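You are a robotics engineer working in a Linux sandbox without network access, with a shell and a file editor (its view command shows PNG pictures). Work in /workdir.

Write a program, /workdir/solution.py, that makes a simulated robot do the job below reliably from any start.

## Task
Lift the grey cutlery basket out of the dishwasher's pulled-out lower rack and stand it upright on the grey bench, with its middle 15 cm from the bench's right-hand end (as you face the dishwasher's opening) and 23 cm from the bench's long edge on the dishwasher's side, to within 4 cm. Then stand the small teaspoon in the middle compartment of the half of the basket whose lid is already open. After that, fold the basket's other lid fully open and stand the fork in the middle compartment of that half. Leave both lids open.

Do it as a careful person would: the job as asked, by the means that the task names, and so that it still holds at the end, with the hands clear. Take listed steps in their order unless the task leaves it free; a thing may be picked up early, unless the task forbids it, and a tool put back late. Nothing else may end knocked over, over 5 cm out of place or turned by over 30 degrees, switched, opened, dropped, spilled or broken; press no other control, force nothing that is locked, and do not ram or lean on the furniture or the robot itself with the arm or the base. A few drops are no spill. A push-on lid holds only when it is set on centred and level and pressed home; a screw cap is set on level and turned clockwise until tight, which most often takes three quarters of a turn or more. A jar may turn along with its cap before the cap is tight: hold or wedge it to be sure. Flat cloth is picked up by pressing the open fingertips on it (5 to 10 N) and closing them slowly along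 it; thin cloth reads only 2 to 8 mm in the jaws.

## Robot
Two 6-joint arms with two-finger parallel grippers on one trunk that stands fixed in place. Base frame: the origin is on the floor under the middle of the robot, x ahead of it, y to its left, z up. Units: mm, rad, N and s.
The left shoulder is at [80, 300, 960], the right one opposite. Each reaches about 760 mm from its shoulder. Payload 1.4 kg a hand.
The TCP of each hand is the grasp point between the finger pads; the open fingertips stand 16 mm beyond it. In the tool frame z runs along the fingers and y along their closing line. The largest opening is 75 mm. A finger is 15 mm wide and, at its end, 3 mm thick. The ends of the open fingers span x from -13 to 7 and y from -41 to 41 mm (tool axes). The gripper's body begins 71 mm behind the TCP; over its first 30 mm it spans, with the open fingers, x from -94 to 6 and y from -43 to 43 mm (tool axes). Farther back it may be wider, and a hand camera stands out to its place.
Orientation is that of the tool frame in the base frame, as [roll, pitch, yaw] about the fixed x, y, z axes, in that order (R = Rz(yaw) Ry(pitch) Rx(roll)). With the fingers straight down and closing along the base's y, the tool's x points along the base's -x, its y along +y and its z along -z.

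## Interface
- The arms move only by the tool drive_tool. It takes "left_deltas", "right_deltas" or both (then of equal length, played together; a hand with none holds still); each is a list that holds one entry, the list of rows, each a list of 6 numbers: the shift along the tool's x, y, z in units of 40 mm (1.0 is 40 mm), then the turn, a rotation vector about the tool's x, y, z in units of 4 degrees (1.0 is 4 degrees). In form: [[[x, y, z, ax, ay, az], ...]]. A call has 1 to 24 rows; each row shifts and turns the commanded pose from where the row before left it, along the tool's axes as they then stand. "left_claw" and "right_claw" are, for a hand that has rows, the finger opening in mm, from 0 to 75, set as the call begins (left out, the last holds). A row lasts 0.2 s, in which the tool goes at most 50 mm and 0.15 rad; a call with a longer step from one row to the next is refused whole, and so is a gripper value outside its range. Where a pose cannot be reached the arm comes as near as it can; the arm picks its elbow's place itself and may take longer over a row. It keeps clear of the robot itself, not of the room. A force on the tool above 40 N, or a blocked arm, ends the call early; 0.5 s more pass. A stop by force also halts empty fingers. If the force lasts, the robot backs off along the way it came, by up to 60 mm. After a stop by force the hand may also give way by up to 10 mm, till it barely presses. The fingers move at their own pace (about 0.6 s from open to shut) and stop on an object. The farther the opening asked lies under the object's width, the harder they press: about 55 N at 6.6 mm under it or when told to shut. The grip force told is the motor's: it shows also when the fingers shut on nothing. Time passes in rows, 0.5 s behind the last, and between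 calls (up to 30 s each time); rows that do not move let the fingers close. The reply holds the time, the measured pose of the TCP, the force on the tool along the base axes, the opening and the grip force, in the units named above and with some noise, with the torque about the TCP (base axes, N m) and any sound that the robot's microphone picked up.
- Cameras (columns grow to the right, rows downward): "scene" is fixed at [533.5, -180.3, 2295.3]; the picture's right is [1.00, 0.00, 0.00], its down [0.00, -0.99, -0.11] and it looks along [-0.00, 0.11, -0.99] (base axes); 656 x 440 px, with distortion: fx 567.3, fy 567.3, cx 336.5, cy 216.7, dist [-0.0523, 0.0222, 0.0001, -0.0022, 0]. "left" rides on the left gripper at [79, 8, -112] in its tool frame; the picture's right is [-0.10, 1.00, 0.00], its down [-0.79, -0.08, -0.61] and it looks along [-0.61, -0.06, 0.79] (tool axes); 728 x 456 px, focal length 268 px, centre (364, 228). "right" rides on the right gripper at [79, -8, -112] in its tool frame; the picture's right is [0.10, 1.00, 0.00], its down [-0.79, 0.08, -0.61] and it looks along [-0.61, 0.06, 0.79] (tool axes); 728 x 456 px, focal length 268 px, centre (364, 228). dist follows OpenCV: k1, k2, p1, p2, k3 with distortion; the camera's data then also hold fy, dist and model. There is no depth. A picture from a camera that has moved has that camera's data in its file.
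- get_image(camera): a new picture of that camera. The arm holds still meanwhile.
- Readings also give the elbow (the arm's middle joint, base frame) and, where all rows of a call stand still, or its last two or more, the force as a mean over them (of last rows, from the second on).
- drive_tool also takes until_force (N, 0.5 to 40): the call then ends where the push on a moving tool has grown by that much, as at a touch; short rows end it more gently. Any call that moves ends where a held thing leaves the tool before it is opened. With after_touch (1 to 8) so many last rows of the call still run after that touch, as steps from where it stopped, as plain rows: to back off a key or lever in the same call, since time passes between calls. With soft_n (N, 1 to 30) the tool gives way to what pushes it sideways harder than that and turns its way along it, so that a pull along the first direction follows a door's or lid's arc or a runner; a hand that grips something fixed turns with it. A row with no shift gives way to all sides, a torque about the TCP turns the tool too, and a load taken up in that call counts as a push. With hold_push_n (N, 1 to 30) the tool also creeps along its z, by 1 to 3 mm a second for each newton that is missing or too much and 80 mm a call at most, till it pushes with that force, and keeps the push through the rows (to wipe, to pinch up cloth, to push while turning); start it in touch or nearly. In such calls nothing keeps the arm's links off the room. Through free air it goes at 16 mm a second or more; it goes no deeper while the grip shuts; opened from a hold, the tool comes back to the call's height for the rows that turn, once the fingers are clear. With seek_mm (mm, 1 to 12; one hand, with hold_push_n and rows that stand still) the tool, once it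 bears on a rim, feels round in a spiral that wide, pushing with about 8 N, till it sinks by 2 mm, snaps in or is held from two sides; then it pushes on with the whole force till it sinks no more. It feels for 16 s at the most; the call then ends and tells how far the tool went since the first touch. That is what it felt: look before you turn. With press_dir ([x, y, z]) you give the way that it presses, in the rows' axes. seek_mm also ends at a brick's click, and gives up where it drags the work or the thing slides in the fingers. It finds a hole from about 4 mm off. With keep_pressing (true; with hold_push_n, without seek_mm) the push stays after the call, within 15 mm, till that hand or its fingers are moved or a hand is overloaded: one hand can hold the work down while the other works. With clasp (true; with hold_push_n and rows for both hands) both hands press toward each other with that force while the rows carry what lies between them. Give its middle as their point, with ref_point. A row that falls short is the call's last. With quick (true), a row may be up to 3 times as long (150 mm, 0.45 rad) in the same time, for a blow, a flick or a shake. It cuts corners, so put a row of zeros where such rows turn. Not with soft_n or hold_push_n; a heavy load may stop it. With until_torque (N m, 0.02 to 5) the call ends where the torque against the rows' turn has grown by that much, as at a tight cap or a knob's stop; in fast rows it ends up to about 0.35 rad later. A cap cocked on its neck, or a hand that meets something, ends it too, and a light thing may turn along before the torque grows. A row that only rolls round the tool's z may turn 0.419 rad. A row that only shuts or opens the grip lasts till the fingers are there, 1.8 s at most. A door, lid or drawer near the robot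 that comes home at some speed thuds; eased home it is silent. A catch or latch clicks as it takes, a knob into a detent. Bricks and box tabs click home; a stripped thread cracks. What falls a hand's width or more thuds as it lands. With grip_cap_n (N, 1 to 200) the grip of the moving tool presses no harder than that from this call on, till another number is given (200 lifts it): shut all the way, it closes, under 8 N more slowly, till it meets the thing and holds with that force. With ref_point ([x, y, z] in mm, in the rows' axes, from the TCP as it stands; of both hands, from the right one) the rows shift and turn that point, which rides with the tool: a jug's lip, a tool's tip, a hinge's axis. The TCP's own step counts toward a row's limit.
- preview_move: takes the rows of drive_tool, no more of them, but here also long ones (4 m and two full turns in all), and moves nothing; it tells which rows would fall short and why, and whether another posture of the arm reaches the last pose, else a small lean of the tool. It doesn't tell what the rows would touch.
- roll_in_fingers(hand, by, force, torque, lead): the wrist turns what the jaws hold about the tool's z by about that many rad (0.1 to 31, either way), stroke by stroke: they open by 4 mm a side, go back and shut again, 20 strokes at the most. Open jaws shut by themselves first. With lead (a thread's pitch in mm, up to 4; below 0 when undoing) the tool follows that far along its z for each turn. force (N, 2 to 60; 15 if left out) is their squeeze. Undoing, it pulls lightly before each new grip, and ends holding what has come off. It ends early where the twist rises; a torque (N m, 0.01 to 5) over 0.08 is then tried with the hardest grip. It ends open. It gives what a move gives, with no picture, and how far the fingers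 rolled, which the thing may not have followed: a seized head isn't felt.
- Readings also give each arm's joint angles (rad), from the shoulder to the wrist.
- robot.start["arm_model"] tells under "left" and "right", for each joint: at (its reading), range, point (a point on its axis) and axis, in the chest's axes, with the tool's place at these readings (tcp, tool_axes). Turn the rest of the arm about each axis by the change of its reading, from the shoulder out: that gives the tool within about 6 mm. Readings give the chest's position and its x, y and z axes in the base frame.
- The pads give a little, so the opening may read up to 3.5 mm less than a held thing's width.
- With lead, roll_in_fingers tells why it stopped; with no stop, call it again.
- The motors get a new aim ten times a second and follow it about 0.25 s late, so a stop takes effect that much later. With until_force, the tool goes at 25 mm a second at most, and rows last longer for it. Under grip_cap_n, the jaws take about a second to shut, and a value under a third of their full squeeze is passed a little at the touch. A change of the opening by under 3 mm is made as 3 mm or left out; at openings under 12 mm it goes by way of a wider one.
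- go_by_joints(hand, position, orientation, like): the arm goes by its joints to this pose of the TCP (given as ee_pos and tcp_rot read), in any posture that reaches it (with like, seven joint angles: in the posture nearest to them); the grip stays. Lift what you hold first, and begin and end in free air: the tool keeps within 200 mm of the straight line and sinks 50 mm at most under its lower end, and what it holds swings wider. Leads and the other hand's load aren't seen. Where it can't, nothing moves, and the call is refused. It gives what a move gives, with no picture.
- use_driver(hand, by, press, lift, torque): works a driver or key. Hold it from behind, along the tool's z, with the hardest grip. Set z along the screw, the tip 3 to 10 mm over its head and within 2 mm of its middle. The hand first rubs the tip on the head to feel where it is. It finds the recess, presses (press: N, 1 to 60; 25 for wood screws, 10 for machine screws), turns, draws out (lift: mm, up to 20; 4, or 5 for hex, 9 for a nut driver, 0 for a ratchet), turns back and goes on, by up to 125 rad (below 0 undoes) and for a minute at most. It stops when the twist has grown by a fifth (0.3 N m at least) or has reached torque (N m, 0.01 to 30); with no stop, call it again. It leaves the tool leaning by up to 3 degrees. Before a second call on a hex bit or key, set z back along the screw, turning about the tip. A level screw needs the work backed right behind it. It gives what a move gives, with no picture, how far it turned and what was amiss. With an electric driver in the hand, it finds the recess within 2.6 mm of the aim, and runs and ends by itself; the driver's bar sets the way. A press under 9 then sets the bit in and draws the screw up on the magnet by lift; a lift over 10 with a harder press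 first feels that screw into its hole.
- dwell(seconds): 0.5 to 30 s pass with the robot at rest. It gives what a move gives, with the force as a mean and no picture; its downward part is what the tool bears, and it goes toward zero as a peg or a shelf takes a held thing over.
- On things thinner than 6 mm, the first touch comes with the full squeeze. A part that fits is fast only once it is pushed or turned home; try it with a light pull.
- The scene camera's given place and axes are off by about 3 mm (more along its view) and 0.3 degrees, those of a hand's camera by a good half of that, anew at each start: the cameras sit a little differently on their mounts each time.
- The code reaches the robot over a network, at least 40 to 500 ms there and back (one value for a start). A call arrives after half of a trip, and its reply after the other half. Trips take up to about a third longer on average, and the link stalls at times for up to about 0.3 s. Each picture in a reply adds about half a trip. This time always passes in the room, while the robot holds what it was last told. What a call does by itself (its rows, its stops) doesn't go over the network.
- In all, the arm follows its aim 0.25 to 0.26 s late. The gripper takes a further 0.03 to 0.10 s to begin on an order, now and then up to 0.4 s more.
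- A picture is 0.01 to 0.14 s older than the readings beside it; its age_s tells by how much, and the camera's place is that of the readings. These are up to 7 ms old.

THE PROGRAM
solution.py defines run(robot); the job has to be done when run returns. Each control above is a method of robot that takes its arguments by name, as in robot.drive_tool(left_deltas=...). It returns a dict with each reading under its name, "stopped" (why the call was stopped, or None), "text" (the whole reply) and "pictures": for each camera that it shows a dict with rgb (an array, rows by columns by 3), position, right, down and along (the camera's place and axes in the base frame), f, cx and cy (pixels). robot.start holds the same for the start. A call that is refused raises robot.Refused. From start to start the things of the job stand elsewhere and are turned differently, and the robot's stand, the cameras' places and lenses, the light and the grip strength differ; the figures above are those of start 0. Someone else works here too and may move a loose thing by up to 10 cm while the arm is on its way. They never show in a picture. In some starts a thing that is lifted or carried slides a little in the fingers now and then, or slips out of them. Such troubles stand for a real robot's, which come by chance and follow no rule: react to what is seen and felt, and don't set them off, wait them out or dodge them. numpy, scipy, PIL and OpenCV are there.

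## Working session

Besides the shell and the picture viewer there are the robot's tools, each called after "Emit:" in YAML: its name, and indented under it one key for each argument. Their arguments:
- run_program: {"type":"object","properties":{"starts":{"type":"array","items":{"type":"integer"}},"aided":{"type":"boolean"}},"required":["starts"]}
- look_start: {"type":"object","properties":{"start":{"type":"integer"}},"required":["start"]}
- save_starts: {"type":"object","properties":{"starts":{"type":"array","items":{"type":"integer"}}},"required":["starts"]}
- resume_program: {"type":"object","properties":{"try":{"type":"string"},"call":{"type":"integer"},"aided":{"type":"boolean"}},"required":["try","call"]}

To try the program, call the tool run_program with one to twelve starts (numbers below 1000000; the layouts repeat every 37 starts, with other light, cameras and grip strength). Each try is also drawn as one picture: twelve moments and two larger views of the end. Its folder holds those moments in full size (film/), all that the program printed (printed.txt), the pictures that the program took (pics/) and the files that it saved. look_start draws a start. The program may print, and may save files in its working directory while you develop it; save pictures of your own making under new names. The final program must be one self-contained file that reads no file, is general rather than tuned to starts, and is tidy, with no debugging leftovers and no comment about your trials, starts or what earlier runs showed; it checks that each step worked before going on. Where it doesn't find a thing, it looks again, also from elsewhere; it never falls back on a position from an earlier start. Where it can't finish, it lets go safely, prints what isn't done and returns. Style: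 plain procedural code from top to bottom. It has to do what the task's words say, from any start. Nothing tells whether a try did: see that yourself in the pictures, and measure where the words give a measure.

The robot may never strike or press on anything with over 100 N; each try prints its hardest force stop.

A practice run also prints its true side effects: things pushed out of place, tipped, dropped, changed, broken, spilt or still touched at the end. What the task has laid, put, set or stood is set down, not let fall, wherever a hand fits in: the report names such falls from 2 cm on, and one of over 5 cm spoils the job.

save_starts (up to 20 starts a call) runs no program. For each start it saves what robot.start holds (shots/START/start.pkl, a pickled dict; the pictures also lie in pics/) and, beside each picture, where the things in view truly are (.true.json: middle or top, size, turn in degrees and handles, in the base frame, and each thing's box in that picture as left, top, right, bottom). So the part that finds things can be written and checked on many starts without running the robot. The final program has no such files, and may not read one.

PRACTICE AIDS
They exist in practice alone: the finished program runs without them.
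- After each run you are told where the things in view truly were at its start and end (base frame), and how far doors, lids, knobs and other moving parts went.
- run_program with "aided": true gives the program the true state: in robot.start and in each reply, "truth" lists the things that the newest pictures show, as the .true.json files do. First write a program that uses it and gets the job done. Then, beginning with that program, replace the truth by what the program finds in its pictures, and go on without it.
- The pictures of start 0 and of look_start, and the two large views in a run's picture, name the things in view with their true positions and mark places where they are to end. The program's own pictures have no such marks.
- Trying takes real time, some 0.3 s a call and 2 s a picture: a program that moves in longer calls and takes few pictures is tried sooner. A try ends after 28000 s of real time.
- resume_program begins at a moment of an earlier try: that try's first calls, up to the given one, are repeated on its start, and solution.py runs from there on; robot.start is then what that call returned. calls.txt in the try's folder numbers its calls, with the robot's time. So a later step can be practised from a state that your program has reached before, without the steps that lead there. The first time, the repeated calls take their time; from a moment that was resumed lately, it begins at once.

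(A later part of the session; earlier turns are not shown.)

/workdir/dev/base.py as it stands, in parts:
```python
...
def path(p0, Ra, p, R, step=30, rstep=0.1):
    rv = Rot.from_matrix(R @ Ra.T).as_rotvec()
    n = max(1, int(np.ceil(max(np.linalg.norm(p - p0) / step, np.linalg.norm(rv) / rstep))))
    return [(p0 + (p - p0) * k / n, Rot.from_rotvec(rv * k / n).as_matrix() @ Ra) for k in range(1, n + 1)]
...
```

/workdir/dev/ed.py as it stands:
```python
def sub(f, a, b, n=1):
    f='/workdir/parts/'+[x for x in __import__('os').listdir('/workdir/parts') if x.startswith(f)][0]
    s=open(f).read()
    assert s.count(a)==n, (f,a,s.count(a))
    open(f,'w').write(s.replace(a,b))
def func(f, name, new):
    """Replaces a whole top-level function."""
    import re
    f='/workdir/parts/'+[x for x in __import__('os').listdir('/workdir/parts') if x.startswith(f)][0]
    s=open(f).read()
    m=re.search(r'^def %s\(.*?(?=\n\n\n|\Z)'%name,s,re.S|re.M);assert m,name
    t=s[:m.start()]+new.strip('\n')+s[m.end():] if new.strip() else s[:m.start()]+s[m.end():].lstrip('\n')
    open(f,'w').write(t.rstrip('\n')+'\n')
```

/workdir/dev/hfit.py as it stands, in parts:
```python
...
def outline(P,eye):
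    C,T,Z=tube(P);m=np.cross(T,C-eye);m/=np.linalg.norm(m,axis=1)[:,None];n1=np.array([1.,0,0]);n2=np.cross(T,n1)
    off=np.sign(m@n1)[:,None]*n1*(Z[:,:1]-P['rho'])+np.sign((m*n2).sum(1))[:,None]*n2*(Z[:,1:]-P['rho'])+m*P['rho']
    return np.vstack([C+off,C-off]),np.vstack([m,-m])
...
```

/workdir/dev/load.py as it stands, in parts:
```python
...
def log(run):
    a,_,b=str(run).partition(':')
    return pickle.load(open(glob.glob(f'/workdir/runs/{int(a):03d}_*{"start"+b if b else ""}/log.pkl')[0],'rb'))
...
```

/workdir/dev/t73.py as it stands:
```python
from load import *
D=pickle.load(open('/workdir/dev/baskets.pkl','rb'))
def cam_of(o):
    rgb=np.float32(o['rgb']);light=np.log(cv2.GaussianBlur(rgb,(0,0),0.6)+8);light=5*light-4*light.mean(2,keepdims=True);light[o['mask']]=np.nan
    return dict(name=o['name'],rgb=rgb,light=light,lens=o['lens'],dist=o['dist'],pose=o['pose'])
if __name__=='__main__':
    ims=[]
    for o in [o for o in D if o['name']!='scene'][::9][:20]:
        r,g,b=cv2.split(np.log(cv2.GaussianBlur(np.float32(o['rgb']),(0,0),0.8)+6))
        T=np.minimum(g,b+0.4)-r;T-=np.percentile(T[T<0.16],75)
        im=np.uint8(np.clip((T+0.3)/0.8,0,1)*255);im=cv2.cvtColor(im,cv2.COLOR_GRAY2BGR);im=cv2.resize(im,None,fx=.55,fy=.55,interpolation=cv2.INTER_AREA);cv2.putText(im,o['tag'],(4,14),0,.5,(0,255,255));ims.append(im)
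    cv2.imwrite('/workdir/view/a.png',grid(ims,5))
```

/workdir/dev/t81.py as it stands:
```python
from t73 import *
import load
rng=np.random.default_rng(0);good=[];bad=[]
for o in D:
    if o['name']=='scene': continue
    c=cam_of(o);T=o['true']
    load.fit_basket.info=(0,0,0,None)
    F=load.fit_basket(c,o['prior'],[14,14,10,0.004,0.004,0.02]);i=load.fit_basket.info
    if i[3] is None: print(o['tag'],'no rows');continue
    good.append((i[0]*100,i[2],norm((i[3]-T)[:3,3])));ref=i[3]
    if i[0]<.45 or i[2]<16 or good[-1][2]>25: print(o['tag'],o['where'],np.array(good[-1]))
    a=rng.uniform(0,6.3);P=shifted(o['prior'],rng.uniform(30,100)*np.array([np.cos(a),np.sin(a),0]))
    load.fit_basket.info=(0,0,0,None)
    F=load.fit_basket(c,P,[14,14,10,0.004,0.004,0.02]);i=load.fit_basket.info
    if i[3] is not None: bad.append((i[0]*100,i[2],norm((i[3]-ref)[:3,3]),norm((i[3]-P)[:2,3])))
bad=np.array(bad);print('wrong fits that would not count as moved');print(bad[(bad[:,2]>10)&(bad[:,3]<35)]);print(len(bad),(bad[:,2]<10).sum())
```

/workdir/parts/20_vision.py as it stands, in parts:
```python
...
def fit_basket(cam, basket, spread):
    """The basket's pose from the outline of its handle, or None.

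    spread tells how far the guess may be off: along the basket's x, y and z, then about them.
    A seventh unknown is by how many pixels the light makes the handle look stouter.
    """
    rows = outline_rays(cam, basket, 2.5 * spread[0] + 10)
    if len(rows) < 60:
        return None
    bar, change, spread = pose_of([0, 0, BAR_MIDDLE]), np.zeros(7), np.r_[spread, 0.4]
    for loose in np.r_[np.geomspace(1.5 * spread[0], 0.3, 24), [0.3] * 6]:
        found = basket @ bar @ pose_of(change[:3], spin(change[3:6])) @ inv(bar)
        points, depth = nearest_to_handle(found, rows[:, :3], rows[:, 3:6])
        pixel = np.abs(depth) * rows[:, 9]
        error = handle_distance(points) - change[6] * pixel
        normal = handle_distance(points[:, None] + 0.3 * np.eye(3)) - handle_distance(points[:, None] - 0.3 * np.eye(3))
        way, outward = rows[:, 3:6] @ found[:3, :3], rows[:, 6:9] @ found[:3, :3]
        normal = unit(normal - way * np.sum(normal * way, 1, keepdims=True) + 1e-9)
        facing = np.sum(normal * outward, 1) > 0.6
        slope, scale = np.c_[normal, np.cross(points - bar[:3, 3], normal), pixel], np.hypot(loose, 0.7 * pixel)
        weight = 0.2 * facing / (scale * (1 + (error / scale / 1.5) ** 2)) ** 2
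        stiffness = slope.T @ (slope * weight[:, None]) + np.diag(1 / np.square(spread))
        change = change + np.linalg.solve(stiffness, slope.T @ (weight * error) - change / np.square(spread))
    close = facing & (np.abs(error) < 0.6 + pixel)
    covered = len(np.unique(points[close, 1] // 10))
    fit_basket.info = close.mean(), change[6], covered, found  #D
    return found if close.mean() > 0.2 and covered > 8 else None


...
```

View /workdir/view/a.png

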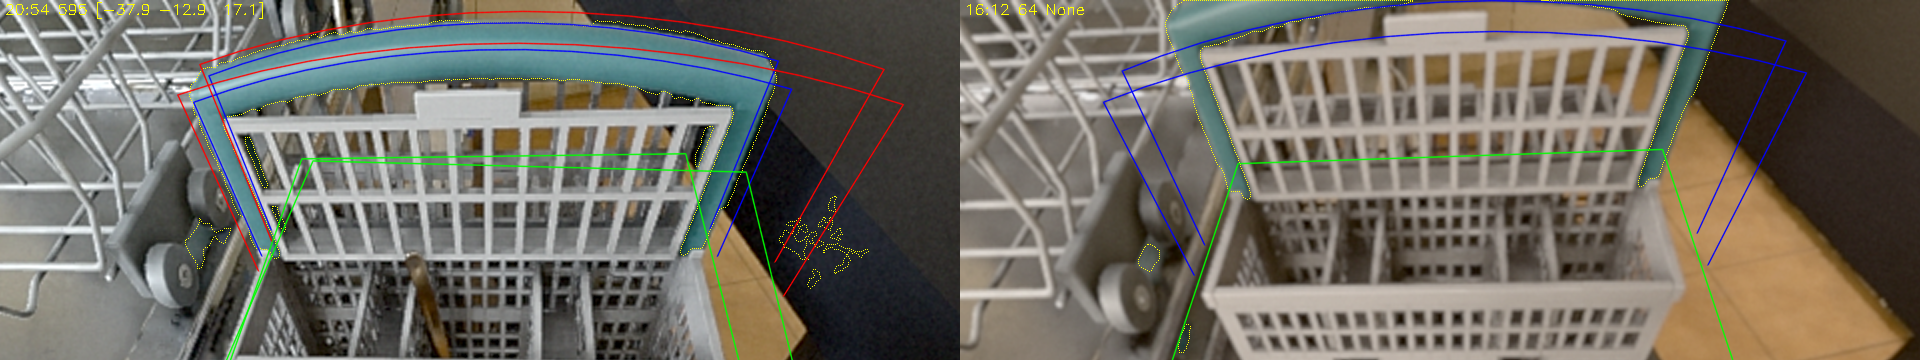

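```bash
cd /workdir; export OMP_NUM_THREADS=1 OPENBLAS_NUM_THREADS=1; cat > dev/t82.py <<'P'
from t73 import *
import load
rows=[]
for o in D[::2]:
    c=cam_of(o)
    red, green, blue = cv2.split(np.log(cv2.GaussianBlur(c['rgb'], (0, 0), 0.7) + 6))
    teal = np.minimum(green, blue + 0.4) - red
    teal = (teal - np.percentile(teal[teal < 0.16], 75)) * (blue < green + 0.34)
    level = np.maximum(0.12, 0.3 * cv2.dilate(teal, np.ones((5, 5))))
    n,lab,st,cen=cv2.connectedComponentsWithStats(np.uint8(teal>level))
    P=[]
    for k in range(1,n):
        if st[k,4]>15: P.append((st[k,4],teal[lab==k].mean(),np.percentile(teal[lab==k],90),np.exp(green[lab==k]).mean()-6))
    P=np.array(P)
    if not len(P): continue
    P=P[np.argsort(-P[:,0]*P[:,1])]
    if o['name']!='scene' and len(P)>5 or len(rows)%12==0: print(o['tag'],o['name'],' '.join('%d/%.2f/%.2f/%d'%tuple(p) for p in P[:9]))
    rows.append(1)
P
python3 dev/t82.py | cut -c1-230
```

```text
15:21/6 scene 1489/0.34/0.49/133 832/0.28/0.37/138 201/0.29/0.37/149 180/0.31/0.37/139 179/0.28/0.36/182 112/0.35/0.46/137 201/0.18/0.25/85 77/0.22/0.27/151
15:5/46 scene 1546/0.34/0.51/98 886/0.28/0.43/110 139/0.29/0.37/122 132/0.29/0.37/135 136/0.28/0.36/142 114/0.27/0.36/171 29/0.19/0.29/103 26/0.20/0.27/91
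15:5/256 left 3955/0.52/0.70/67 4158/0.37/0.51/113 1302/0.21/0.28/173 250/0.53/0.76/22 137/0.70/0.96/18 144/0.26/0.36/53
16:0/16 right 3873/0.64/0.85/53 4043/0.25/0.38/152 1610/0.42/0.82/51 180/0.27/0.37/110 146/0.25/0.35/130 160/0.23/0.38/114 49/0.21/0.33/13 23/0.18/0.23/10 27/0.13/0.14/44
16:0/52 left 13427/0.39/0.49/127 201/0.30/0.42/63 112/0.22/0.29/35 76/0.28/0.45/59 58/0.31/0.49/54 29/0.16/0.19/62 18/0.15/0.19/27
16:0/91 scene 867/0.31/0.42/122 607/0.25/0.32/152 161/0.28/0.35/149 164/0.27/0.35/161 153/0.26/0.35/175 137/0.26/0.35/196 60/0.20/0.25/167 45/0.18/0.27/124 31/0.14/0.15/111
16:12/148 left 13582/0.47/0.61/88 949/0.33/0.50/119 480/0.40/0.66/83 443/0.18/0.23/179 198/0.23/0.34/100 139/0.21/0.28/102 97/0.20/0.28/107 44/0.25/0.39/22 44/0.17/0.23/28
16:12/171 scene 1026/0.38/0.53/87 863/0.23/0.30/117 168/0.31/0.38/114 162/0.30/0.38/122 171/0.28/0.37/130 150/0.29/0.37/149 73/0.20/0.29/91 59/0.15/0.18/54
16:21/16 right 4112/0.63/0.82/53 4185/0.26/0.38/148 1736/0.47/0.85/51 189/0.27/0.37/115 140/0.24/0.36/137 128/0.17/0.19/150 23/0.19/0.28/75
16:5/25 right 4267/0.82/1.01/32 4804/0.28/0.53/119 1522/0.59/1.05/28 626/0.15/0.18/27 104/0.38/0.49/82 74/0.32/0.46/80
16:5/33 right 5174/0.62/0.93/64 77/0.15/0.21/41 68/0.14/0.16/38 34/0.13/0.14/53 20/0.20/0.27/82
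16:5/69 left 13762/0.48/0.59/112 237/0.85/1.10/42 74/0.63/0.93/51 126/0.31/0.41/31 50/0.70/1.04/23 40/0.34/0.54/45
17:0/52 left 13536/0.40/0.49/126 200/0.32/0.44/65 166/0.14/0.16/75 104/0.22/0.30/34 67/0.28/0.46/61 63/0.28/0.42/54 33/0.18/0.22/62
17:0/79 left 2443/0.39/0.51/114 2584/0.34/0.43/146 1089/0.18/0.23/212 74/0.28/0.42/57 57/0.27/0.41/50 17/0.28/0.44/75
17:0/86 left 9326/0.44/0.54/108 2281/0.33/0.45/140 1273/0.25/0.51/168 99/0.65/0.89/20 55/0.58/0.79/17 28/0.19/0.28/96 25/0.20/0.29/88
17:0/112 right 8306/0.66/1.08/51 110/0.26/0.33/142 41/0.38/0.59/37
17:12/10 scene 1490/0.35/0.53/113 887/0.23/0.31/115 169/0.31/0.38/113 166/0.30/0.38/120 172/0.29/0.37/129 153/0.29/0.37/149 74/0.20/0.30/91 72/0.15/0.17/54
17:12/16 right 3720/0.69/0.90/44 3951/0.27/0.39/138 1181/0.48/0.91/47 168/0.29/0.39/92 148/0.25/0.37/113 149/0.22/0.34/105 28/0.16/0.19/16 18/0.13/0.13/49
17:12/147 left 4975/0.45/0.59/85 4558/0.39/0.51/108 1349/0.20/0.25/174 128/0.34/0.52/52 96/0.22/0.30/25 55/0.24/0.33/46 23/0.20/0.27/18
17:12/274 left 4500/0.45/0.58/93 2758/0.38/0.50/114 91/0.23/0.35/42
17:12/334 left 2803/0.50/0.61/84 2774/0.40/0.52/105 1855/0.22/0.29/170 99/0.37/0.58/34 39/0.33/0.46/13 16/0.12/0.13/124
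17:12/365 right 6788/0.61/0.92/33 8914/0.12/0.13/241 144/0.66/0.94/33 270/0.18/0.26/0 68/0.48/0.72/35 38/0.79/1.15/32 154/0.12/0.12/254 150/0.12/0.13/236 121/0.12/0.12/253
17:5/12 right 3685/0.74/0.96/39 3830/0.27/0.42/122 1260/0.49/0.96/46 164/0.30/0.40/86 327/0.14/0.16/33 142/0.28/0.39/95 153/0.22/0.30/7 98/0.26/0.44/85 107/0.17/0.23/15
17:5/170 scene 1609/0.34/0.49/96 881/0.28/0.43/110 138/0.29/0.37/122 132/0.29/0.37/136 136/0.28/0.36/142 114/0.27/0.36/171 31/0.19/0.29/106 26/0.20/0.27/91
17:5/198 left 2355/0.44/0.54/92 2521/0.39/0.51/115 1723/0.22/0.28/178 242/0.20/0.27/17 69/0.18/0.28/19 48/0.23/0.32/28 24/0.17/0.22/17
17:5/205 left 9837/0.47/0.59/98 2664/0.36/0.50/127 930/0.20/0.26/185 139/0.86/1.11/18 97/0.79/1.05/17 21/0.13/0.14/139
17:5/247 right 10542/0.70/1.05/38 440/0.38/0.67/17 239/0.57/0.74/39 90/0.50/0.72/39 45/0.31/0.52/25 34/0.15/0.18/21
17:5/454 right 8466/0.57/1.04/62 165/0.84/1.16/33 43/0.59/0.92/34 39/0.27/0.43/36
17:5/459 right 5222/0.74/1.13/33 16718/0.13/0.13/221 1438/0.37/0.82/24 147/0.16/0.24/0 101/0.23/0.31/7 73/0.27/0.37/88 73/0.25/0.37/104 67/0.16/0.19/26 56/0.17/0.24/0
18:0/54 left 13386/0.39/0.49/131 203/0.31/0.43/68 119/0.25/0.34/38 61/0.27/0.44/55 69/0.13/0.16/68 32/0.17/0.20/67 25/0.19/0.25/53 21/0.19/0.27/70 22/0.17/0.21/29
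18:0/77 left 2505/0.40/0.52/99 2704/0.35/0.45/127 1184/0.19/0.24/185 37/0.37/0.59/43 52/0.25/0.36/43 29/0.16/0.19/36 20/0.13/0.13/49
18:0/83 left 7094/0.36/0.45/128 4060/0.42/0.53/96 2036/0.19/0.26/184 349/0.60/0.77/53 170/0.59/0.80/46 233/0.16/0.18/30 38/0.14/0.15/38
18:0/118 scene 879/0.31/0.43/120 606/0.25/0.32/152 158/0.28/0.35/151 164/0.27/0.35/161 154/0.26/0.35/175 135/0.26/0.35/197 60/0.20/0.25/167 46/0.17/0.26/122 29/0.14/0.15/111
18:13/18 right 3789/0.73/0.97/48 4149/0.28/0.42/134 1439/0.50/0.98/49 571/0.14/0.15/44 387/0.15/0.20/35 197/0.28/0.39/98 162/0.24/0.36/123 156/0.22/0.29/119 132/0.18/0.24/9
18:13/59 scene 866/0.38/0.55/86 878/0.33/0.45/117 458/0.29/0.39/118 374/0.15/0.19/65 106/0.27/0.37/121 108/0.27/0.38/114 99/0.26/0.36/136 92/0.25/0.35/149 77/0.20/0.24/102
18:13/214 left 2958/0.40/0.52/110 2447/0.46/0.63/84 1627/0.22/0.28/168 117/0.38/0.50/48 45/0.63/0.99/38 23/0.39/0.57/30 17/0.18/0.23/50
18:8/58 scene 1208/0.34/0.50/123 716/0.35/0.48/84 612/0.28/0.37/115 543/0.24/0.35/114 111/0.29/0.38/136 108/0.29/0.38/126 93/0.32/0.40/125 99/0.27/0.38/161 20/0.22/0.31/84
18:8/84 left 13085/0.48/0.61/89 138/0.36/0.53/43 58/0.61/0.95/38 55/0.37/0.59/30 35/0.22/0.30/40 52/0.14/0.17/47 22/0.22/0.31/20
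18:8/213 right 10733/0.48/0.77/55 129/0.42/0.60/35 153/0.29/0.39/13 40/0.44/0.68/27 38/0.22/0.31/42 18/0.25/0.38/6
18:8/300 right 5005/0.40/0.66/28 3116/0.40/0.65/22 731/0.27/0.53/43 84/0.43/0.60/31 34/0.16/0.20/0 24/0.18/0.24/1 20/0.17/0.20/0 18/0.15/0.18/0 16/0.17/0.21/9
19:13/18 right 3807/0.72/0.96/48 4138/0.28/0.42/133 1378/0.49/0.97/50 502/0.14/0.15/44 201/0.28/0.38/98 358/0.14/0.18/37 159/0.25/0.36/120 185/0.17/0.23/10 138/0.21/0.26/123
19:13/197 left 4934/0.51/0.68/76 4183/0.40/0.54/104 1218/0.22/0.29/149 141/0.32/0.49/22 144/0.30/0.39/40 165/0.21/0.27/17 70/0.35/0.55/17 18/0.14/0.15/46
19:21/55 left 13785/0.45/0.59/106 168/0.31/0.43/56 120/0.27/0.43/22 60/0.39/0.57/42 47/0.33/0.49/22
19:21/216 right 2779/0.80/1.13/33 1887/0.66/1.09/47 785/0.54/0.75/34 223/0.49/0.78/10 112/0.65/0.97/25 79/0.30/0.45/38 52/0.24/0.35/45 18/0.15/0.18/1
19:21/223 right 4686/0.85/1.17/34 3889/0.62/1.08/52 180/0.50/0.73/34 141/0.60/0.83/32 68/0.41/0.64/36 96/0.26/0.36/12
19:30/12 right 2759/0.43/0.60/62 3941/0.24/0.33/163 1117/0.33/0.60/66 633/0.41/0.57/52 165/0.23/0.33/123 138/0.23/0.33/135 133/0.20/0.28/128
19:30/30 scene 1012/0.36/0.44/98 920/0.28/0.36/138 839/0.27/0.36/133 98/0.25/0.31/141
19:30/119 left 2360/0.39/0.52/91 2546/0.33/0.43/122 1047/0.19/0.23/195 73/0.20/0.25/68 38/0.36/0.55/54 35/0.33/0.52/61
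19:30/126 left 10847/0.39/0.47/107 1227/0.31/0.43/137 361/0.27/0.40/120 335/0.19/0.29/144 87/0.23/0.30/116 49/0.34/0.50/14 66/0.20/0.28/138 47/0.20/0.27/13 68/0.13/0.14/163
19:30/292 right 3710/0.57/0.88/39 3055/0.41/0.72/66 7732/0.14/0.14/225 7356/0.13/0.14/227 5340/0.13/0.14/234 25/0.15/0.17/0 19/0.13/0.15/0
19:30/316 scene 1617/0.33/0.44/111 929/0.28/0.36/138 100/0.24/0.31/141
20:53/54 right 3410/0.49/0.67/56 3844/0.23/0.32/158 1206/0.34/0.64/60 163/0.24/0.33/119 125/0.22/0.33/139 107/0.17/0.20/126
20:53/156 left 2546/0.39/0.47/115 2571/0.35/0.45/145 727/0.17/0.23/216 94/0.39/0.58/52 54/0.22/0.29/38 33/0.25/0.37/43
20:53/162 left 8991/0.41/0.49/107 2382/0.33/0.44/142 1431/0.22/0.39/175 133/0.58/0.78/25 81/0.63/0.90/22 145/0.17/0.21/211 42/0.14/0.14/155
20:53/221 scene 2352/0.35/0.46/153 849/0.31/0.41/122 711/0.28/0.35/150 299/0.18/0.23/98 75/0.23/0.31/155 44/0.15/0.19/89
20:54/49 right 3848/0.75/0.97/56 3956/0.26/0.44/163 2000/0.49/0.96/50 490/0.18/0.32/39 272/0.25/0.35/18 478/0.14/0.15/47 195/0.30/0.40/109 152/0.26/0.37/134 133/0.25/0.51/124
20:54/83 scene 1054/0.42/0.61/88 901/0.29/0.42/113 209/0.33/0.41/105 388/0.17/0.22/68 191/0.31/0.38/122 185/0.29/0.38/137 164/0.29/0.38/157 58/0.19/0.30/44 28/0.21/0.28/14
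20:54/112 left 5091/0.55/0.75/86 3900/0.44/0.61/114 1049/0.21/0.29/161 184/0.46/0.60/35 111/0.41/0.57/23 165/0.26/0.36/16 211/0.18/0.22/42 181/0.15/0.17/14 63/0.37/0.54/23
20:54/160 left 2057/0.50/0.67/93 1708/0.36/0.50/121 1297/0.30/0.71/156 737/0.21/0.29/156 62/0.23/0.34/19 51/0.25/0.41/33 50/0.15/0.18/25 36/0.13/0.14/15 32/0.13/0.15/21
20:54/215 left 5421/0.54/0.74/87 4020/0.45/0.61/112 1060/0.22/0.31/158 218/0.55/0.72/39 198/0.29/0.38/16 231/0.17/0.23/52 114/0.33/0.47/29 59/0.35/0.48/26 68/0.29/0.43/53
20:54/264 left 3279/0.44/0.60/105 2384/0.52/0.69/79 1505/0.21/0.29/158 210/0.20/0.29/25 102/0.42/0.59/39 163/0.25/0.33/18 123/0.17/0.22/22 31/0.39/0.85/16 55/0.15/0.19/9
20:54/271 left 7967/0.55/0.74/87 3743/0.42/0.59/112 978/0.21/0.31/159 247/0.72/0.92/24 227/0.50/0.67/46 96/0.66/0.88/17 87/0.33/0.48/71 131/0.15/0.17/14 101/0.17/0.21/11
20:54/308 right 10854/0.78/1.20/50 148/0.59/0.82/41 104/0.38/0.57/18 48/0.63/0.96/35 47/0.42/0.61/42 31/0.31/0.45/21 28/0.14/0.16/16 26/0.14/0.16/8
20:54/571 right 1543/0.75/1.17/54 1989/0.40/0.92/84 267/0.17/0.22/11 43/0.60/0.90/35 99/0.17/0.21/9 51/0.18/0.22/9 41/0.17/0.23/78 23/0.13/0.13/19 16/0.18/0.22/28
20:54/595 left 10380/0.49/0.67/105 168/0.44/0.73/39 244/0.19/0.25/40 85/0.37/0.56/23 178/0.15/0.19/12 71/0.30/0.43/36 96/0.18/0.24/3 77/0.14/0.16/16 37/0.25/0.37/24
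20:54/606 scene 1081/0.42/0.60/86 904/0.29/0.42/113 205/0.34/0.42/107 418/0.17/0.21/65 191/0.32/0.38/122 187/0.29/0.37/136 162/0.30/0.38/156 54/0.19/0.25/45 17/0.18/0.22/17
20:58/16 right 3895/0.63/0.83/45 4022/0.26/0.37/133 1515/0.44/0.86/47 186/0.26/0.36/104 146/0.24/0.35/123 106/0.17/0.20/134
20:58/122 left 3924/0.40/0.52/116 3081/0.47/0.61/87 1387/0.20/0.25/191 80/0.59/0.88/43 70/0.24/0.33/27 50/0.28/0.40/39 29/0.25/0.36/66 24/0.15/0.17/42
20:58/128 left 7908/0.47/0.60/93 3460/0.38/0.51/123 631/0.19/0.24/195 177/0.34/0.49/52 118/0.23/0.32/21 57/0.36/0.53/19 46/0.19/0.27/60
20:58/163 right 9896/0.61/1.00/56 126/0.37/0.52/45 136/0.24/0.33/15 40/0.45/0.67/33 48/0.25/0.38/55 17/0.15/0.17/23
20:58/245 right 3880/0.66/0.96/24 2657/0.54/0.93/38 1330/0.46/0.85/22 114/0.36/0.54/25 52/0.24/0.33/36 40/0.14/0.17/0 33/0.16/0.22/0 33/0.15/0.20/0 26/0.15/0.18/0
20:62/122 left 6443/0.43/0.54/112 2481/0.45/0.60/90 2406/0.21/0.27/180 165/0.67/0.93/51 74/0.56/0.84/44 92/0.14/0.16/18
20:62/157 scene 1312/0.34/0.48/101 679/0.28/0.36/128 475/0.13/0.13/249 73/0.28/0.37/188 61/0.29/0.37/154 68/0.24/0.31/131 31/0.24/0.36/92 25/0.24/0.40/98
20:62/234 right 3600/0.80/1.10/29 2304/0.68/0.97/25 1991/0.42/0.58/30 62/0.28/0.38/106 63/0.18/0.23/43 16/0.18/0.21/0
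```

```bash
cd /workdir; export OMP_NUM_THREADS=1 OPENBLAS_NUM_THREADS=1; python3 - <<'P'
import sys;sys.path.insert(0,'dev')
from ed import *
func('20','teal_patches','''
def teal_patches(cam):
    """The outlines of the teal things in the picture, as arrays of pixel places; faint or tiny ones are left out."""
    red, green, blue = cv2.split(np.log(cv2.GaussianBlur(cam['rgb'], (0, 0), 0.7) + 6))
    teal = np.minimum(green, blue + 0.4) - red
    teal = (teal - np.percentile(teal[teal < 0.16], 75)) * (blue < green + 0.34)
    nearby = cv2.dilate(teal, np.ones((5, 5)))
    fine = np.uint8(cv2.resize(teal - np.maximum(0.12, 0.3 * nearby), None, fx=2, fy=2) > 0)
    outlines = [outline[:, 0] for outline in cv2.findContours(fine, cv2.RETR_EXTERNAL, cv2.CHAIN_APPROX_NONE)[0]]
    outlines = [outline for outline in outlines if nearby[outline[:, 1] // 2, outline[:, 0] // 2].mean() > 0.17]
    least = 60 + 0.04 * max(map(cv2.contourArea, outlines), default=0)
    return [outline / 2 - 0.25 for outline in outlines if cv2.contourArea(outline) > least]
''')
P
time python3 dev/t81.py; cat dev/t79.py
```

```text
wrong fits that would not count as moved
[[ 61.4  23.   12.2  27.9]
 [  5.6   3.  106.6   6.6]
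 [ 20.7  11.   90.2  33.5]
 [ 67.8  23.   14.8  22. ]
 [ 10.2   5.   99.3   7.6]
 [ 63.9  22.   11.   17.4]
 [  0.    0.   65.3   0. ]
 [ 31.6  17.   87.5  25.3]
 [  6.4   2.   95.6  11.9]
 [ 27.6  18.   89.8   5.3]
 [  5.2   3.   82.7   8.9]
 [  5.6   3.   66.3  11.2]
 [ 14.    8.   61.1  16.1]
 [ 67.2  23.   10.9  32.5]
 [  4.3   1.   92.7   6.6]
 [  0.    0.   69.9   0. ]
 [ 49.7  17.   64.9  27.8]
 [  0.    0.   91.    0. ]
 [ 13.1   8.   69.6  11.5]]
185 103
from t74 import *
import t74
def scene_eval():
    rows=[]
    for o in D[::3]:
        if o['name']!='scene' or o['tilt']>1 or 'look_from_above' not in o['where']: continue
        c=cam_of(o);WORLD.update(basket=o['prior']);load.floor_under=lambda p: 710 if abs(o['true'][2,3]-710)<5 else 837
        ok=load.spot_basket(c);B=WORLD['basket'];rows.append(np.r_[(B-o['true'])[:2,3],wrapd((heading(B[:,0])-heading(o['true'][:,0]))/DEG)] if ok else [np.nan]*3)
    rows=np.array(rows);print('logged',len(rows),'fail',np.isnan(rows[:,0]).sum(),np.nanmean(rows,0),np.nanstd(rows,0),np.nanmax(np.abs(rows),0))
    rows=[]
    for s in sorted(int(p.split('/')[-1]) for p in glob.glob('/workdir/shots/*')):
        st,t=shot(s);f=load.find_dishwasher(camera_of(st,'scene'));b=t['cutlery basket'];r=t.get('steel dishwasher lower rack')
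        if f is None: print('none',s);continue
        rows.append(np.r_[f[1][:2,3]-b['centre'][:2],wrapd(heading(f[1][:,0])/DEG-b['yaw']),apply(inv(upright(b['centre'],b['yaw']*DEG)),f[0][:3,3])[:2]*[1,1]])
    rows=np.array(rows);print('shots',len(rows),rows.mean(0),rows.std(0),np.abs(rows).max(0))
scene_eval()
for seg in ((6,.12,.3,.4),(6,.12,.4,.4),(8,.12,.35,.3)):
    load.teal_patches=make(*seg);print(seg);scene_eval()
real	0m28.245s
user	0m27.842s
sys	0m0.610s
```

```bash
cd /workdir; export OMP_NUM_THREADS=1 OPENBLAS_NUM_THREADS=1; python3 - <<'P'
import sys;sys.path.insert(0,'dev')
from ed import *
sub('20',"close.mean() > 0.2 and covered > 8","close.mean() > 0.35 and covered > 8")
P
head -n -2 dev/t79.py > dev/t83.py; time python3 dev/t83.py; cat dev/v7.py; python3 dev/v7.py 20:53 20:54 20:58 20:62
```

```text
logged 101 fail 0 [-0.3  1.7 -0. ] [1.8 3.8 0.3] [5.3 9.7 0.8]
shots 37 [   0.5   -0.1    0.1  -31.7 -163.9] [5.1 4.9 0.2 5.3 5.6] [ 13.3  11.3   0.5  44.3 173.3]
from load import *
for run in sys.argv[1:]:
    st,L=log(run);seq=[]
    for k,e in enumerate(L):
        if e['call']=='drive_tool':
            h='left' if 'left_deltas' in e['args'] else 'right';NOW.update(e['reply']);ARM.update(e['arm'])
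            if 'sink_to_touch' in e['where']:
                if not seq:
                    NOW.update(L[k-1]['reply']);ARM.update(L[k-1]['arm']);seq.append((lag(h),tool_now(h)[2,3],NOW[h+'_force'][2]));NOW.update(e['reply']);ARM.update(e['arm'])
                seq.append((lag(h),tool_now(h)[2,3],NOW[h+'_force'][2]));w=e['where'][-4];hh=h;q=read_joints(h);tip=apply(tool_now(h),FINGERTIP)
            elif seq:
                s=np.array(seq);print(run,e['n'],hh[0],w,'open',e['reply'][hh+'_opening'],'q',np.round(q/DEG),'tip',tip);print('    lag',s[:,0]);print('    Fz ',s[:,2]);seq=[]
20:53 34 l pick_up open 9.0 q [ 35.  46. 102.  11. 110.  36.] tip [448.4  67.9 711.8]
    lag [ 0.4 -1.2 -0.7 -0.9 -0.2  3.4  7.3]
    Fz  [2.9 1.5 1.8 2.3 2.7 6.  7.8]
20:53 50 l lay_down open 9.0 q [ 19.  51.  92.  16. 111.  40.] tip [524.5 174.  710.1]
    lag [-0.1 -0.   0.7  0.7  1.   0.3 -0.2  3.3  7. ]
    Fz  [0.  1.2 1.4 1.9 1.  1.1 2.8 2.8 4.9]
20:53 83 r set_basket_down open 13.3 q [  8.  35. 136. -71.  20.  82.] tip [392.8 -68.7 928.1]
    lag [-9.1 -8.8 -9.3 -9.2 -9.7 -8.3 -6.  -3.9 -1.1  2.2]
    Fz  [ 0.6  0.8  0.7 -0.5 -1.2 -0.3  1.6  1.1  2.7  3.7]
20:53 113 l pick_up open 7.8 q [  5.  46. 102.  28.  92.  58.] tip [437.3 229.4 704.5]
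    lag [-0.6  0.6  0.1 -0.1  0.4  3.2  6.8]
    Fz  [0.4 1.9 1.5 1.9 1.4 4.7 5.7]
20:53 128 l lay_down open 7.8 q [  7.  37. 120.  20.  92. -84.] tip [393.3 299.4 705.3]
    lag [-0.1 -1.9 -1.3 -1.3 -1.  -1.2 -0.3  2.1  5.3]
    Fz  [1.4 2.4 1.4 0.8 0.6 2.  0.9 3.2 8.4]
20:53 150 l pick_up open 7.8 q [-25.  50. 114.  24.  59.  64.] tip [389.  308.3 703.9]
    lag [ 0.6 -0.2  1.7  1.   0.7  0.9  1.6  4.8  8.3]
    Fz  [ 1.4 -1.1  3.8  2.5  2.6  2.8  1.6  4.6  5.7]
20:53 179 l put_in_basket open 7.7 q [ 40.  27. 119. -16.  66. -31.] tip [396.5 -68.5 832.6]
    lag [1.  1.4 0.7 1.4 1.1 0.4 0.9 0.1 0.2 4.  7.5]
    Fz  [2.3 1.6 1.5 1.8 1.6 1.5 1.6 2.4 2.2 2.6 3.5]
20:53 217 l pick_up open 0.0 q [11. 68. 54. 54. 92. 35.] tip [527.  177.6 714. ]
    lag [-0.9 -1.1  2.4  5.9]
    Fz  [-1.9  1.2  1.   1. ]
20:53 240 l pick_up open 9.2 q [11. 69. 55. 52. 92. 36.] tip [522.7 179.5 702.8]
    lag [ 0.1 -1.7 -1.1 -0.6 -0.5  2.7  6.3]
    Fz  [1.6 1.7 2.4 2.6 1.3 3.5 4.8]
20:53 257 l lay_down open 9.2 q [ 7. 49. 95. 32. 92. 91.] tip [474.3 205.8 703.9]
    lag [-0.3  0.2 -0.6 -0.6 -0.4  0.2 -0.9  0.8  4.3  8. ]
    Fz  [0.5 3.3 0.5 1.6 0.9 1.6 1.  1.6 3.9 5.8]
20:53 282 l pick_up open 9.7 q [ 21.  55.  84.  40.  99. -74.] tip [474.1 207.7 705.8]
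    lag [-0.5  1.6  2.2  2.1  1.8  3.7  7.5]
    Fz  [-1.4  1.7  1.3  1.9  1.2  4.9  3.8]
20:53 300 l lay_down open 9.7 q [23. 54. 88. 42. 91.  2.] tip [390.6 146.5 704.9]
    lag [-1.1 -0.6 -0.4 -0.7 -1.2 -0.5 -0.3  1.   4.3  8. ]
    Fz  [ 1.2  0.6  1.1  1.1  1.5  1.   1.5 -0.4  4.5  5.5]
20:53 326 r pick_up open 49.7 q [  68.   90.   20.   67.  122. -100.] tip [391.3 169.  736.4]
    lag [4.7 6.5]
    Fz  [0.8 1.4]
20:53 356 r pick_up open 49.7 q [  68.   94.   16.   68.  123. -100.] tip [393.2 166.4 722.9]
    lag [-0.4 -2.2 -1.3  1.1  5.5]
    Fz  [-0.1  2.4  2.1  1.7  0.7]
20:53 389 r pick_up open 9.9 q [  67.   94.   17.   65.  124. -102.] tip [408.5 164.5 722.1]
    lag [ 1.4  6.1  4.8  4.8  6.9  5.2  8.1 11.9 15.8 19.6]
    Fz  [0.7 1.9 3.5 2.2 2.7 2.5 2.2 3.9 1.9 2.6]
20:53 414 r put_in_basket open 9.8 q [  8.  13. 134.   0.  29. -55.] tip [ 385.9 -111.8  869.8]
    lag [ 0.9  3.4  7.3 10.9 14.1 17.9 21.4]
    Fz  [1.6 2.8 4.2 4.8 5.7 7.2 7.6]
20:54 30 l pick_up open 14.7 q [ 38.  52. 113.  51. 102. -17.] tip [221.1 230.2 718.3]
    lag [0.1 0.  0.8 3.7 7.7]
    Fz  [1.9 3.3 3.  5.7 6.5]
20:54 45 l lay_down open 14.7 q [ -1.  42. 138.   5.  57.  86.] tip [303.6 168.9 716.2]
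    lag [-0.2 -0.2  0.3 -0.2 -0.1 -0.2  3.6  7.8]
    Fz  [ 2.   1.7  1.7 -0.5  3.5  1.8  6.3 11.6]
20:54 75 r set_basket_down open 13.4 q [ 23.  25. 150. -80.  34.  81.] tip [331.9  -1.8 926.4]
    lag [-10.4 -11.  -11.3 -11.   -9.1  -6.8  -4.7  -2.8  -1.2   0.8   4.1]
    Fz  [ 0.1  0.1  0.3  0.2 -0.8  1.5  1.8  0.6  3.6  3.4  3.9]
20:54 104 l pick_up open 8.0 q [-8. 60. 90. 46. 60. 65.] tip [428.3 223.8 716.8]
    lag [-0.6  0.6 -0.2 -0.2  3.2  6.8]
    Fz  [1.7 1.7 2.1 2.2 4.1 4.5]
20:54 132 l come_free open 7.8 q [-8. 62. 88. 47. 58. 64.] tip [430.5 222.  716.1]
    lag [ 1.7  1.9  1.7  2.4  2.1  2.1  1.6  1.6  2.2  3.8  3.4  5.4  9.2 13.1 16.4 20.2]
    Fz  [ 2.1  2.1  1.7  1.2  3.3  2.  -0.1  1.2  1.6  2.8  2.9  3.6  5.2  5.   7.1  8.2]
20:54 154 l pick_up open 8.0 q [-8. 60. 90. 46. 60. 65.] tip [428.4 222.4 716.8]
    lag [ 0.9  0.1 -0.3 -0.3  2.   5.7]
    Fz  [1.4 1.8 2.3 3.6 3.2 4.5]
20:54 182 l come_free open 8.0 q [-8. 61. 90. 45. 58. 66.] tip [434.3 220.4 716.3]
    lag [ 3.2  3.1  2.4  2.3  1.9  3.   2.3  3.1  3.   4.2  4.3  4.3  8.1 11.7 15.7 19.4]
    Fz  [1.8 1.7 1.  1.5 1.4 1.1 1.8 1.6 2.4 0.  3.1 1.8 4.  6.2 7.6 8.4]
20:54 204 l pick_up open 8.0 q [-7. 60. 91. 44. 60. 68.] tip [433.8 222.6 716.7]
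    lag [0.4 1.6 0.7 0.3 3.  6.8]
    Fz  [1.4 3.1 3.  2.7 4.3 5.4]
20:54 236 l come_free open 7.8 q [-8. 61. 90. 44. 57. 68.] tip [436.  219.  716.1]
    lag [ 1.8  1.6  1.1  1.7  0.5  1.2  2.2  2.9  3.3  3.3  3.7  5.4  9.2 12.9 16.8 20.1]
    Fz  [2.5 0.8 0.9 1.7 1.7 1.9 1.5 2.6 2.1 1.6 1.8 3.7 3.8 6.2 7.2 9.4]
20:54 258 l pick_up open 7.8 q [-6. 59. 92. 42. 59. 70.] tip [434.6 214.7 716.9]
    lag [1.1 1.2 0.6 1.6 5.3]
    Fz  [1.8 1.8 2.3 4.1 4.3]
20:54 285 l put_in_basket open 7.8 q [ 35.  26. 116.   9.  54. -44.] tip [357.3 -12.2 827.1]
    lag [ 0.1 -0.9 -0.9 -0.6 -1.  -0.2  3.1  6.7]
    Fz  [1.9 1.9 2.4 2.1 1.9 1.7 1.5 3.5]
20:54 324 l pick_up open 8.8 q [ 15.  32. 140.   5.  50. -83.] tip [292.  146.6 718.8]
    lag [-0.6 -1.3 -0.9  3.   7. ]
    Fz  [ 3.4  3.8  3.6  6.2 13.9]
20:54 337 l lay_down open 8.8 q [  6.  31. 150. -26.  59. -49.] tip [342.6 198.  719.2]
    lag [-0.8 -0.6 -0.8 -0.2  0.1  2.9  6.5]
    Fz  [ 2.1  3.1  1.   3.4  1.9  5.  10.4]
20:54 365 r pick_up open 0.0 q [ 54.  74.  45.  49.  74. 115.] tip [327.  212.9 717.2]
    lag [-1.8  2.1  2.7  6.9  9.8]
    Fz  [-2.3  1.3 -0.2  1.8  1.7]
20:54 390 l pick_up open 9.2 q [ 19.  31. 131.   9.  82. -42.] tip [344.9 199.1 714.7]
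    lag [-0.1  0.9  0.5  2.7  6.7]
    Fz  [0.3 2.4 1.8 6.8 9.9]
20:54 413 l pick_up open 8.0 q [ 21.  36. 123.  24.  92. -41.] tip [327.2 226.6 712.8]
    lag [-0.8  0.3  0.2  1.6  5.5]
    Fz  [1.4 1.5 2.2 3.7 7.4]
20:54 427 l lay_down open 8.0 q [ 21.  35. 126.  23.  92. -41.] tip [318.8 230.3 712.7]
    lag [-1.3 -0.7 -0.4 -1.  -0.8  0.6  4.6  8.5]
    Fz  [ 3.   0.8  1.1  1.1  2.   3.   6.9 10.9]
20:54 453 r pick_up open 9.2 q [ 52.  72.  58.  34.  64. 115.] tip [318.2 216.4 705.3]
    lag [ 0.4  3.9  9.  11.5 10.2 11.1 10.9 12.5 16.1]
    Fz  [-2.8  1.3  1.3  1.2  2.1  2.1  1.7  2.9  3.1]
20:54 485 l pick_up open 7.6 q [ 13.  40. 127. -17.  66. -34.] tip [445.1 156.4 720.8]
    lag [0.1 1.8 1.6 2.8 6.7]
    Fz  [1.9 2.1 3.  4.1 7.8]
20:54 499 l lay_down open 7.6 q [ -3.  29. 154. -23.  54. -57.] tip [321.3 229.8 718.9]
    lag [0.1 0.8 0.9 1.  0.3 1.9 5.9]
    Fz  [-0.2  2.2  2.1  1.8  1.8  6.7 11.7]
20:54 522 r pick_up open 0.0 q [ 55.  76.  42.  50.  74. 116.] tip [322.1 219.7 712.5]
    lag [1.4 3.  3.  6.4]
    Fz  [2.8 1.6 2.2 1.2]
20:54 559 r pick_up open 9.7 q [ 57.  75.  44.  39.  58. -59.] tip [324.2 219.3 708.6]
    lag [-1.1  4.1  8.   7.4  7.3  9.4  9.1 10.2 13.8]
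    Fz  [0.  1.4 1.1 1.7 1.2 2.2 1.7 1.6 4.1]
20:54 585 r put_in_basket open 9.4 q [ 10.  13. 152. -13.  32. 111.] tip [308.8 -77.6 866.9]
    lag [-0.9 -0.3 -0.6 -0.8 -1.   2.5  5.4]
    Fz  [ 2.4  1.   2.5  3.8 -0.6  1.2  4.5]
20:58 46 r set_basket_down open 13.6 q [ 23.  26. 149. -81.  32.  81.] tip [329.4  -0.3 924.7]
    lag [-8.  -8.8 -8.9 -9.1 -7.6 -6.4 -3.8 -1.9 -0.1  1.9  4.4  7.6]
    Fz  [-0.2 -0.3  0.7  1.1  0.1  1.8  2.7  2.1  3.3  3.   3.9  4.5]
20:58 81 l pick_up open 7.8 q [-1. 63. 69. 53. 91. 65.] tip [508.4 275.2 717.5]
    lag [-1.3  1.8 -0.1  0.7  1.3  5.1  9.  12.9 16.9 20.8]
    Fz  [-1.2  2.1  1.3  1.2  1.9  4.2  5.7  7.6  9.5 10.8]
20:58 94 l lay_down open 7.8 q [-4. 52. 90. 42. 91. 91.] tip [474.9 288.7 715.9]
    lag [ 0.2  0.3  0.5 -0.   0.9  3.8  7.9]
    Fz  [0.6 1.6 2.5 1.8 2.5 4.9 6. ]
20:58 116 l pick_up open 7.8 q [-16.  63.  83.  47.  58.  78.] tip [476.3 284.5 720.5]
    lag [-1.1  2.   2.9  3.1  2.1  4.2  8.1]
    Fz  [0.2 0.7 2.4 2.6 1.  2.9 4.3]
20:58 146 l put_in_basket open 7.8 q [ 32.  27. 115.  10.  52. -37.] tip [368.3   0.4 829.6]
    lag [3.8 2.8 3.2 3.4 3.8 3.2 2.5 5.2]
    Fz  [2.4 1.7 1.7 1.2 1.7 2.4 2.9 3.5]
20:58 195 l pick_up open 9.5 q [  8.  40. 119.  27.  83.  89.] tip [360.3 196.3 715.2]
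    lag [ 0.3 -0.4 -0.6 -0.3  0.   0.4  4.5  8.5]
    Fz  [ 2.2  2.6 -0.4  1.3  2.1  3.4  6.5 10.6]
20:58 208 l lay_down open 9.5 q [19. 53. 91. 49. 89. 15.] tip [376.9 183.7 718. ]
    lag [1.3 1.1 0.9 0.5 1.2 5.1 9. ]
    Fz  [0.8 1.2 2.2 1.6 3.2 3.8 5.7]
20:58 235 r pick_up open 9.5 q [  72.   77.   52.   37.  122. -105.] tip [351.6 189.9 704.1]
    lag [ 0.7  3.7  7.9 11.5  8.   8.4  8.5  9.  12.6]
    Fz  [-4.5  0.9  0.7  1.4  2.6  2.5  2.1  2.7  3.7]
20:58 263 r put_in_basket open 9.5 q [ 20.  -3. 153. -20.  39. -38.] tip [322.6 -73.2 869.7]
    lag [ 0.8  0.8 -0.1  0.8  0.7  0.6  0.2  0.9  4.5  7.8]
    Fz  [2.2 1.9 0.  1.2 1.6 1.6 1.8 2.4 4.3 4.7]
20:62 55 r set_basket_down open 13.2 q [ 19.  27. 146. -70.  33.  87.] tip [341.3 -18.6 931.8]
    lag [-12.6 -11.9 -12.4 -11.8 -10.9  -8.   -5.9  -3.   -0.    3.5]
    Fz  [ 0.   0.5  2.1 -0.3  2.6  0.5  1.8  1.8  4.5  3.9]
20:62 79 l pick_up open 7.6 q [  5.  51.  98.  -0.  60. -40.] tip [552.6 192.1 716.1]
    lag [-0.3 -1.1  0.4  2.6  6.3]
    Fz  [2.7 2.7 1.2 4.2 6.1]
20:62 96 l lay_down open 7.6 q [ 25.  36. 129.  23. 132. 105.] tip [343.8 269.9 715.4]
    lag [1.4 2.9 1.3 0.8 1.4 2.  3.  6.7]
    Fz  [1.7 1.5 1.  1.3 2.7 3.1 3.5 6.7]
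20:62 114 l pick_up open 7.8 q [-18.  51. 113.  35.  62.  55.] tip [339.1 267.6 709.8]
    lag [-0.9 -1.4 -0.6  0.4  2.5  6. ]
    Fz  [2.9 1.3 2.7 3.4 4.7 6.3]
20:62 140 l put_in_basket open 7.6 q [ 34.  34.  99.  39.  42. -73.] tip [341.7 -17.7 832.9]
    lag [1.6 1.7 1.  0.9 1.4 5.1]
    Fz  [1.9 2.2 1.9 1.9 1.7 3.1]
20:62 181 l pick_up open 7.8 q [ 16.  38. 127.  29.  83.  30.] tip [248.7 202.8 710.2]
    lag [1.1 1.2 0.4 0.9 2.2 5.9]
    Fz  [2.2 2.8 1.8 2.7 2.4 5.4]
20:62 195 l lay_down open 7.8 q [13. 63. 72. 60. 87. 12.] tip [411.8 204.8 710.3]
    lag [ 0.2 -0.7  1.8  2.4  1.8  1.7  2.1  5.   8.7]
    Fz  [ 1.4 -1.8  1.4  1.5  1.   1.5  1.5  4.1  3.3]
20:62 225 r pick_up open 9.9 q [  69.   84.   36.   48.  121. -109.] tip [388.5 206.2 722. ]
    lag [-1.1  1.7  1.8  1.7  5.4  4.2  7.3 11.4 15.  18.7]
    Fz  [-2.1  3.5  3.7  3.8  3.3 -0.5  4.1  3.6  5.3  5.5]
20:62 248 r put_in_basket open 9.9 q [ 19.   3. 146. -11.  39. -31.] tip [326.5 -74.8 870.6]
    lag [0.5 0.1 0.5 0.6 4.  7.6]
    Fz  [1.6 3.8 2.6 3.7 3.4 6. ]
real	0m15.293s
user	0m14.718s
sys	0m0.784s
```

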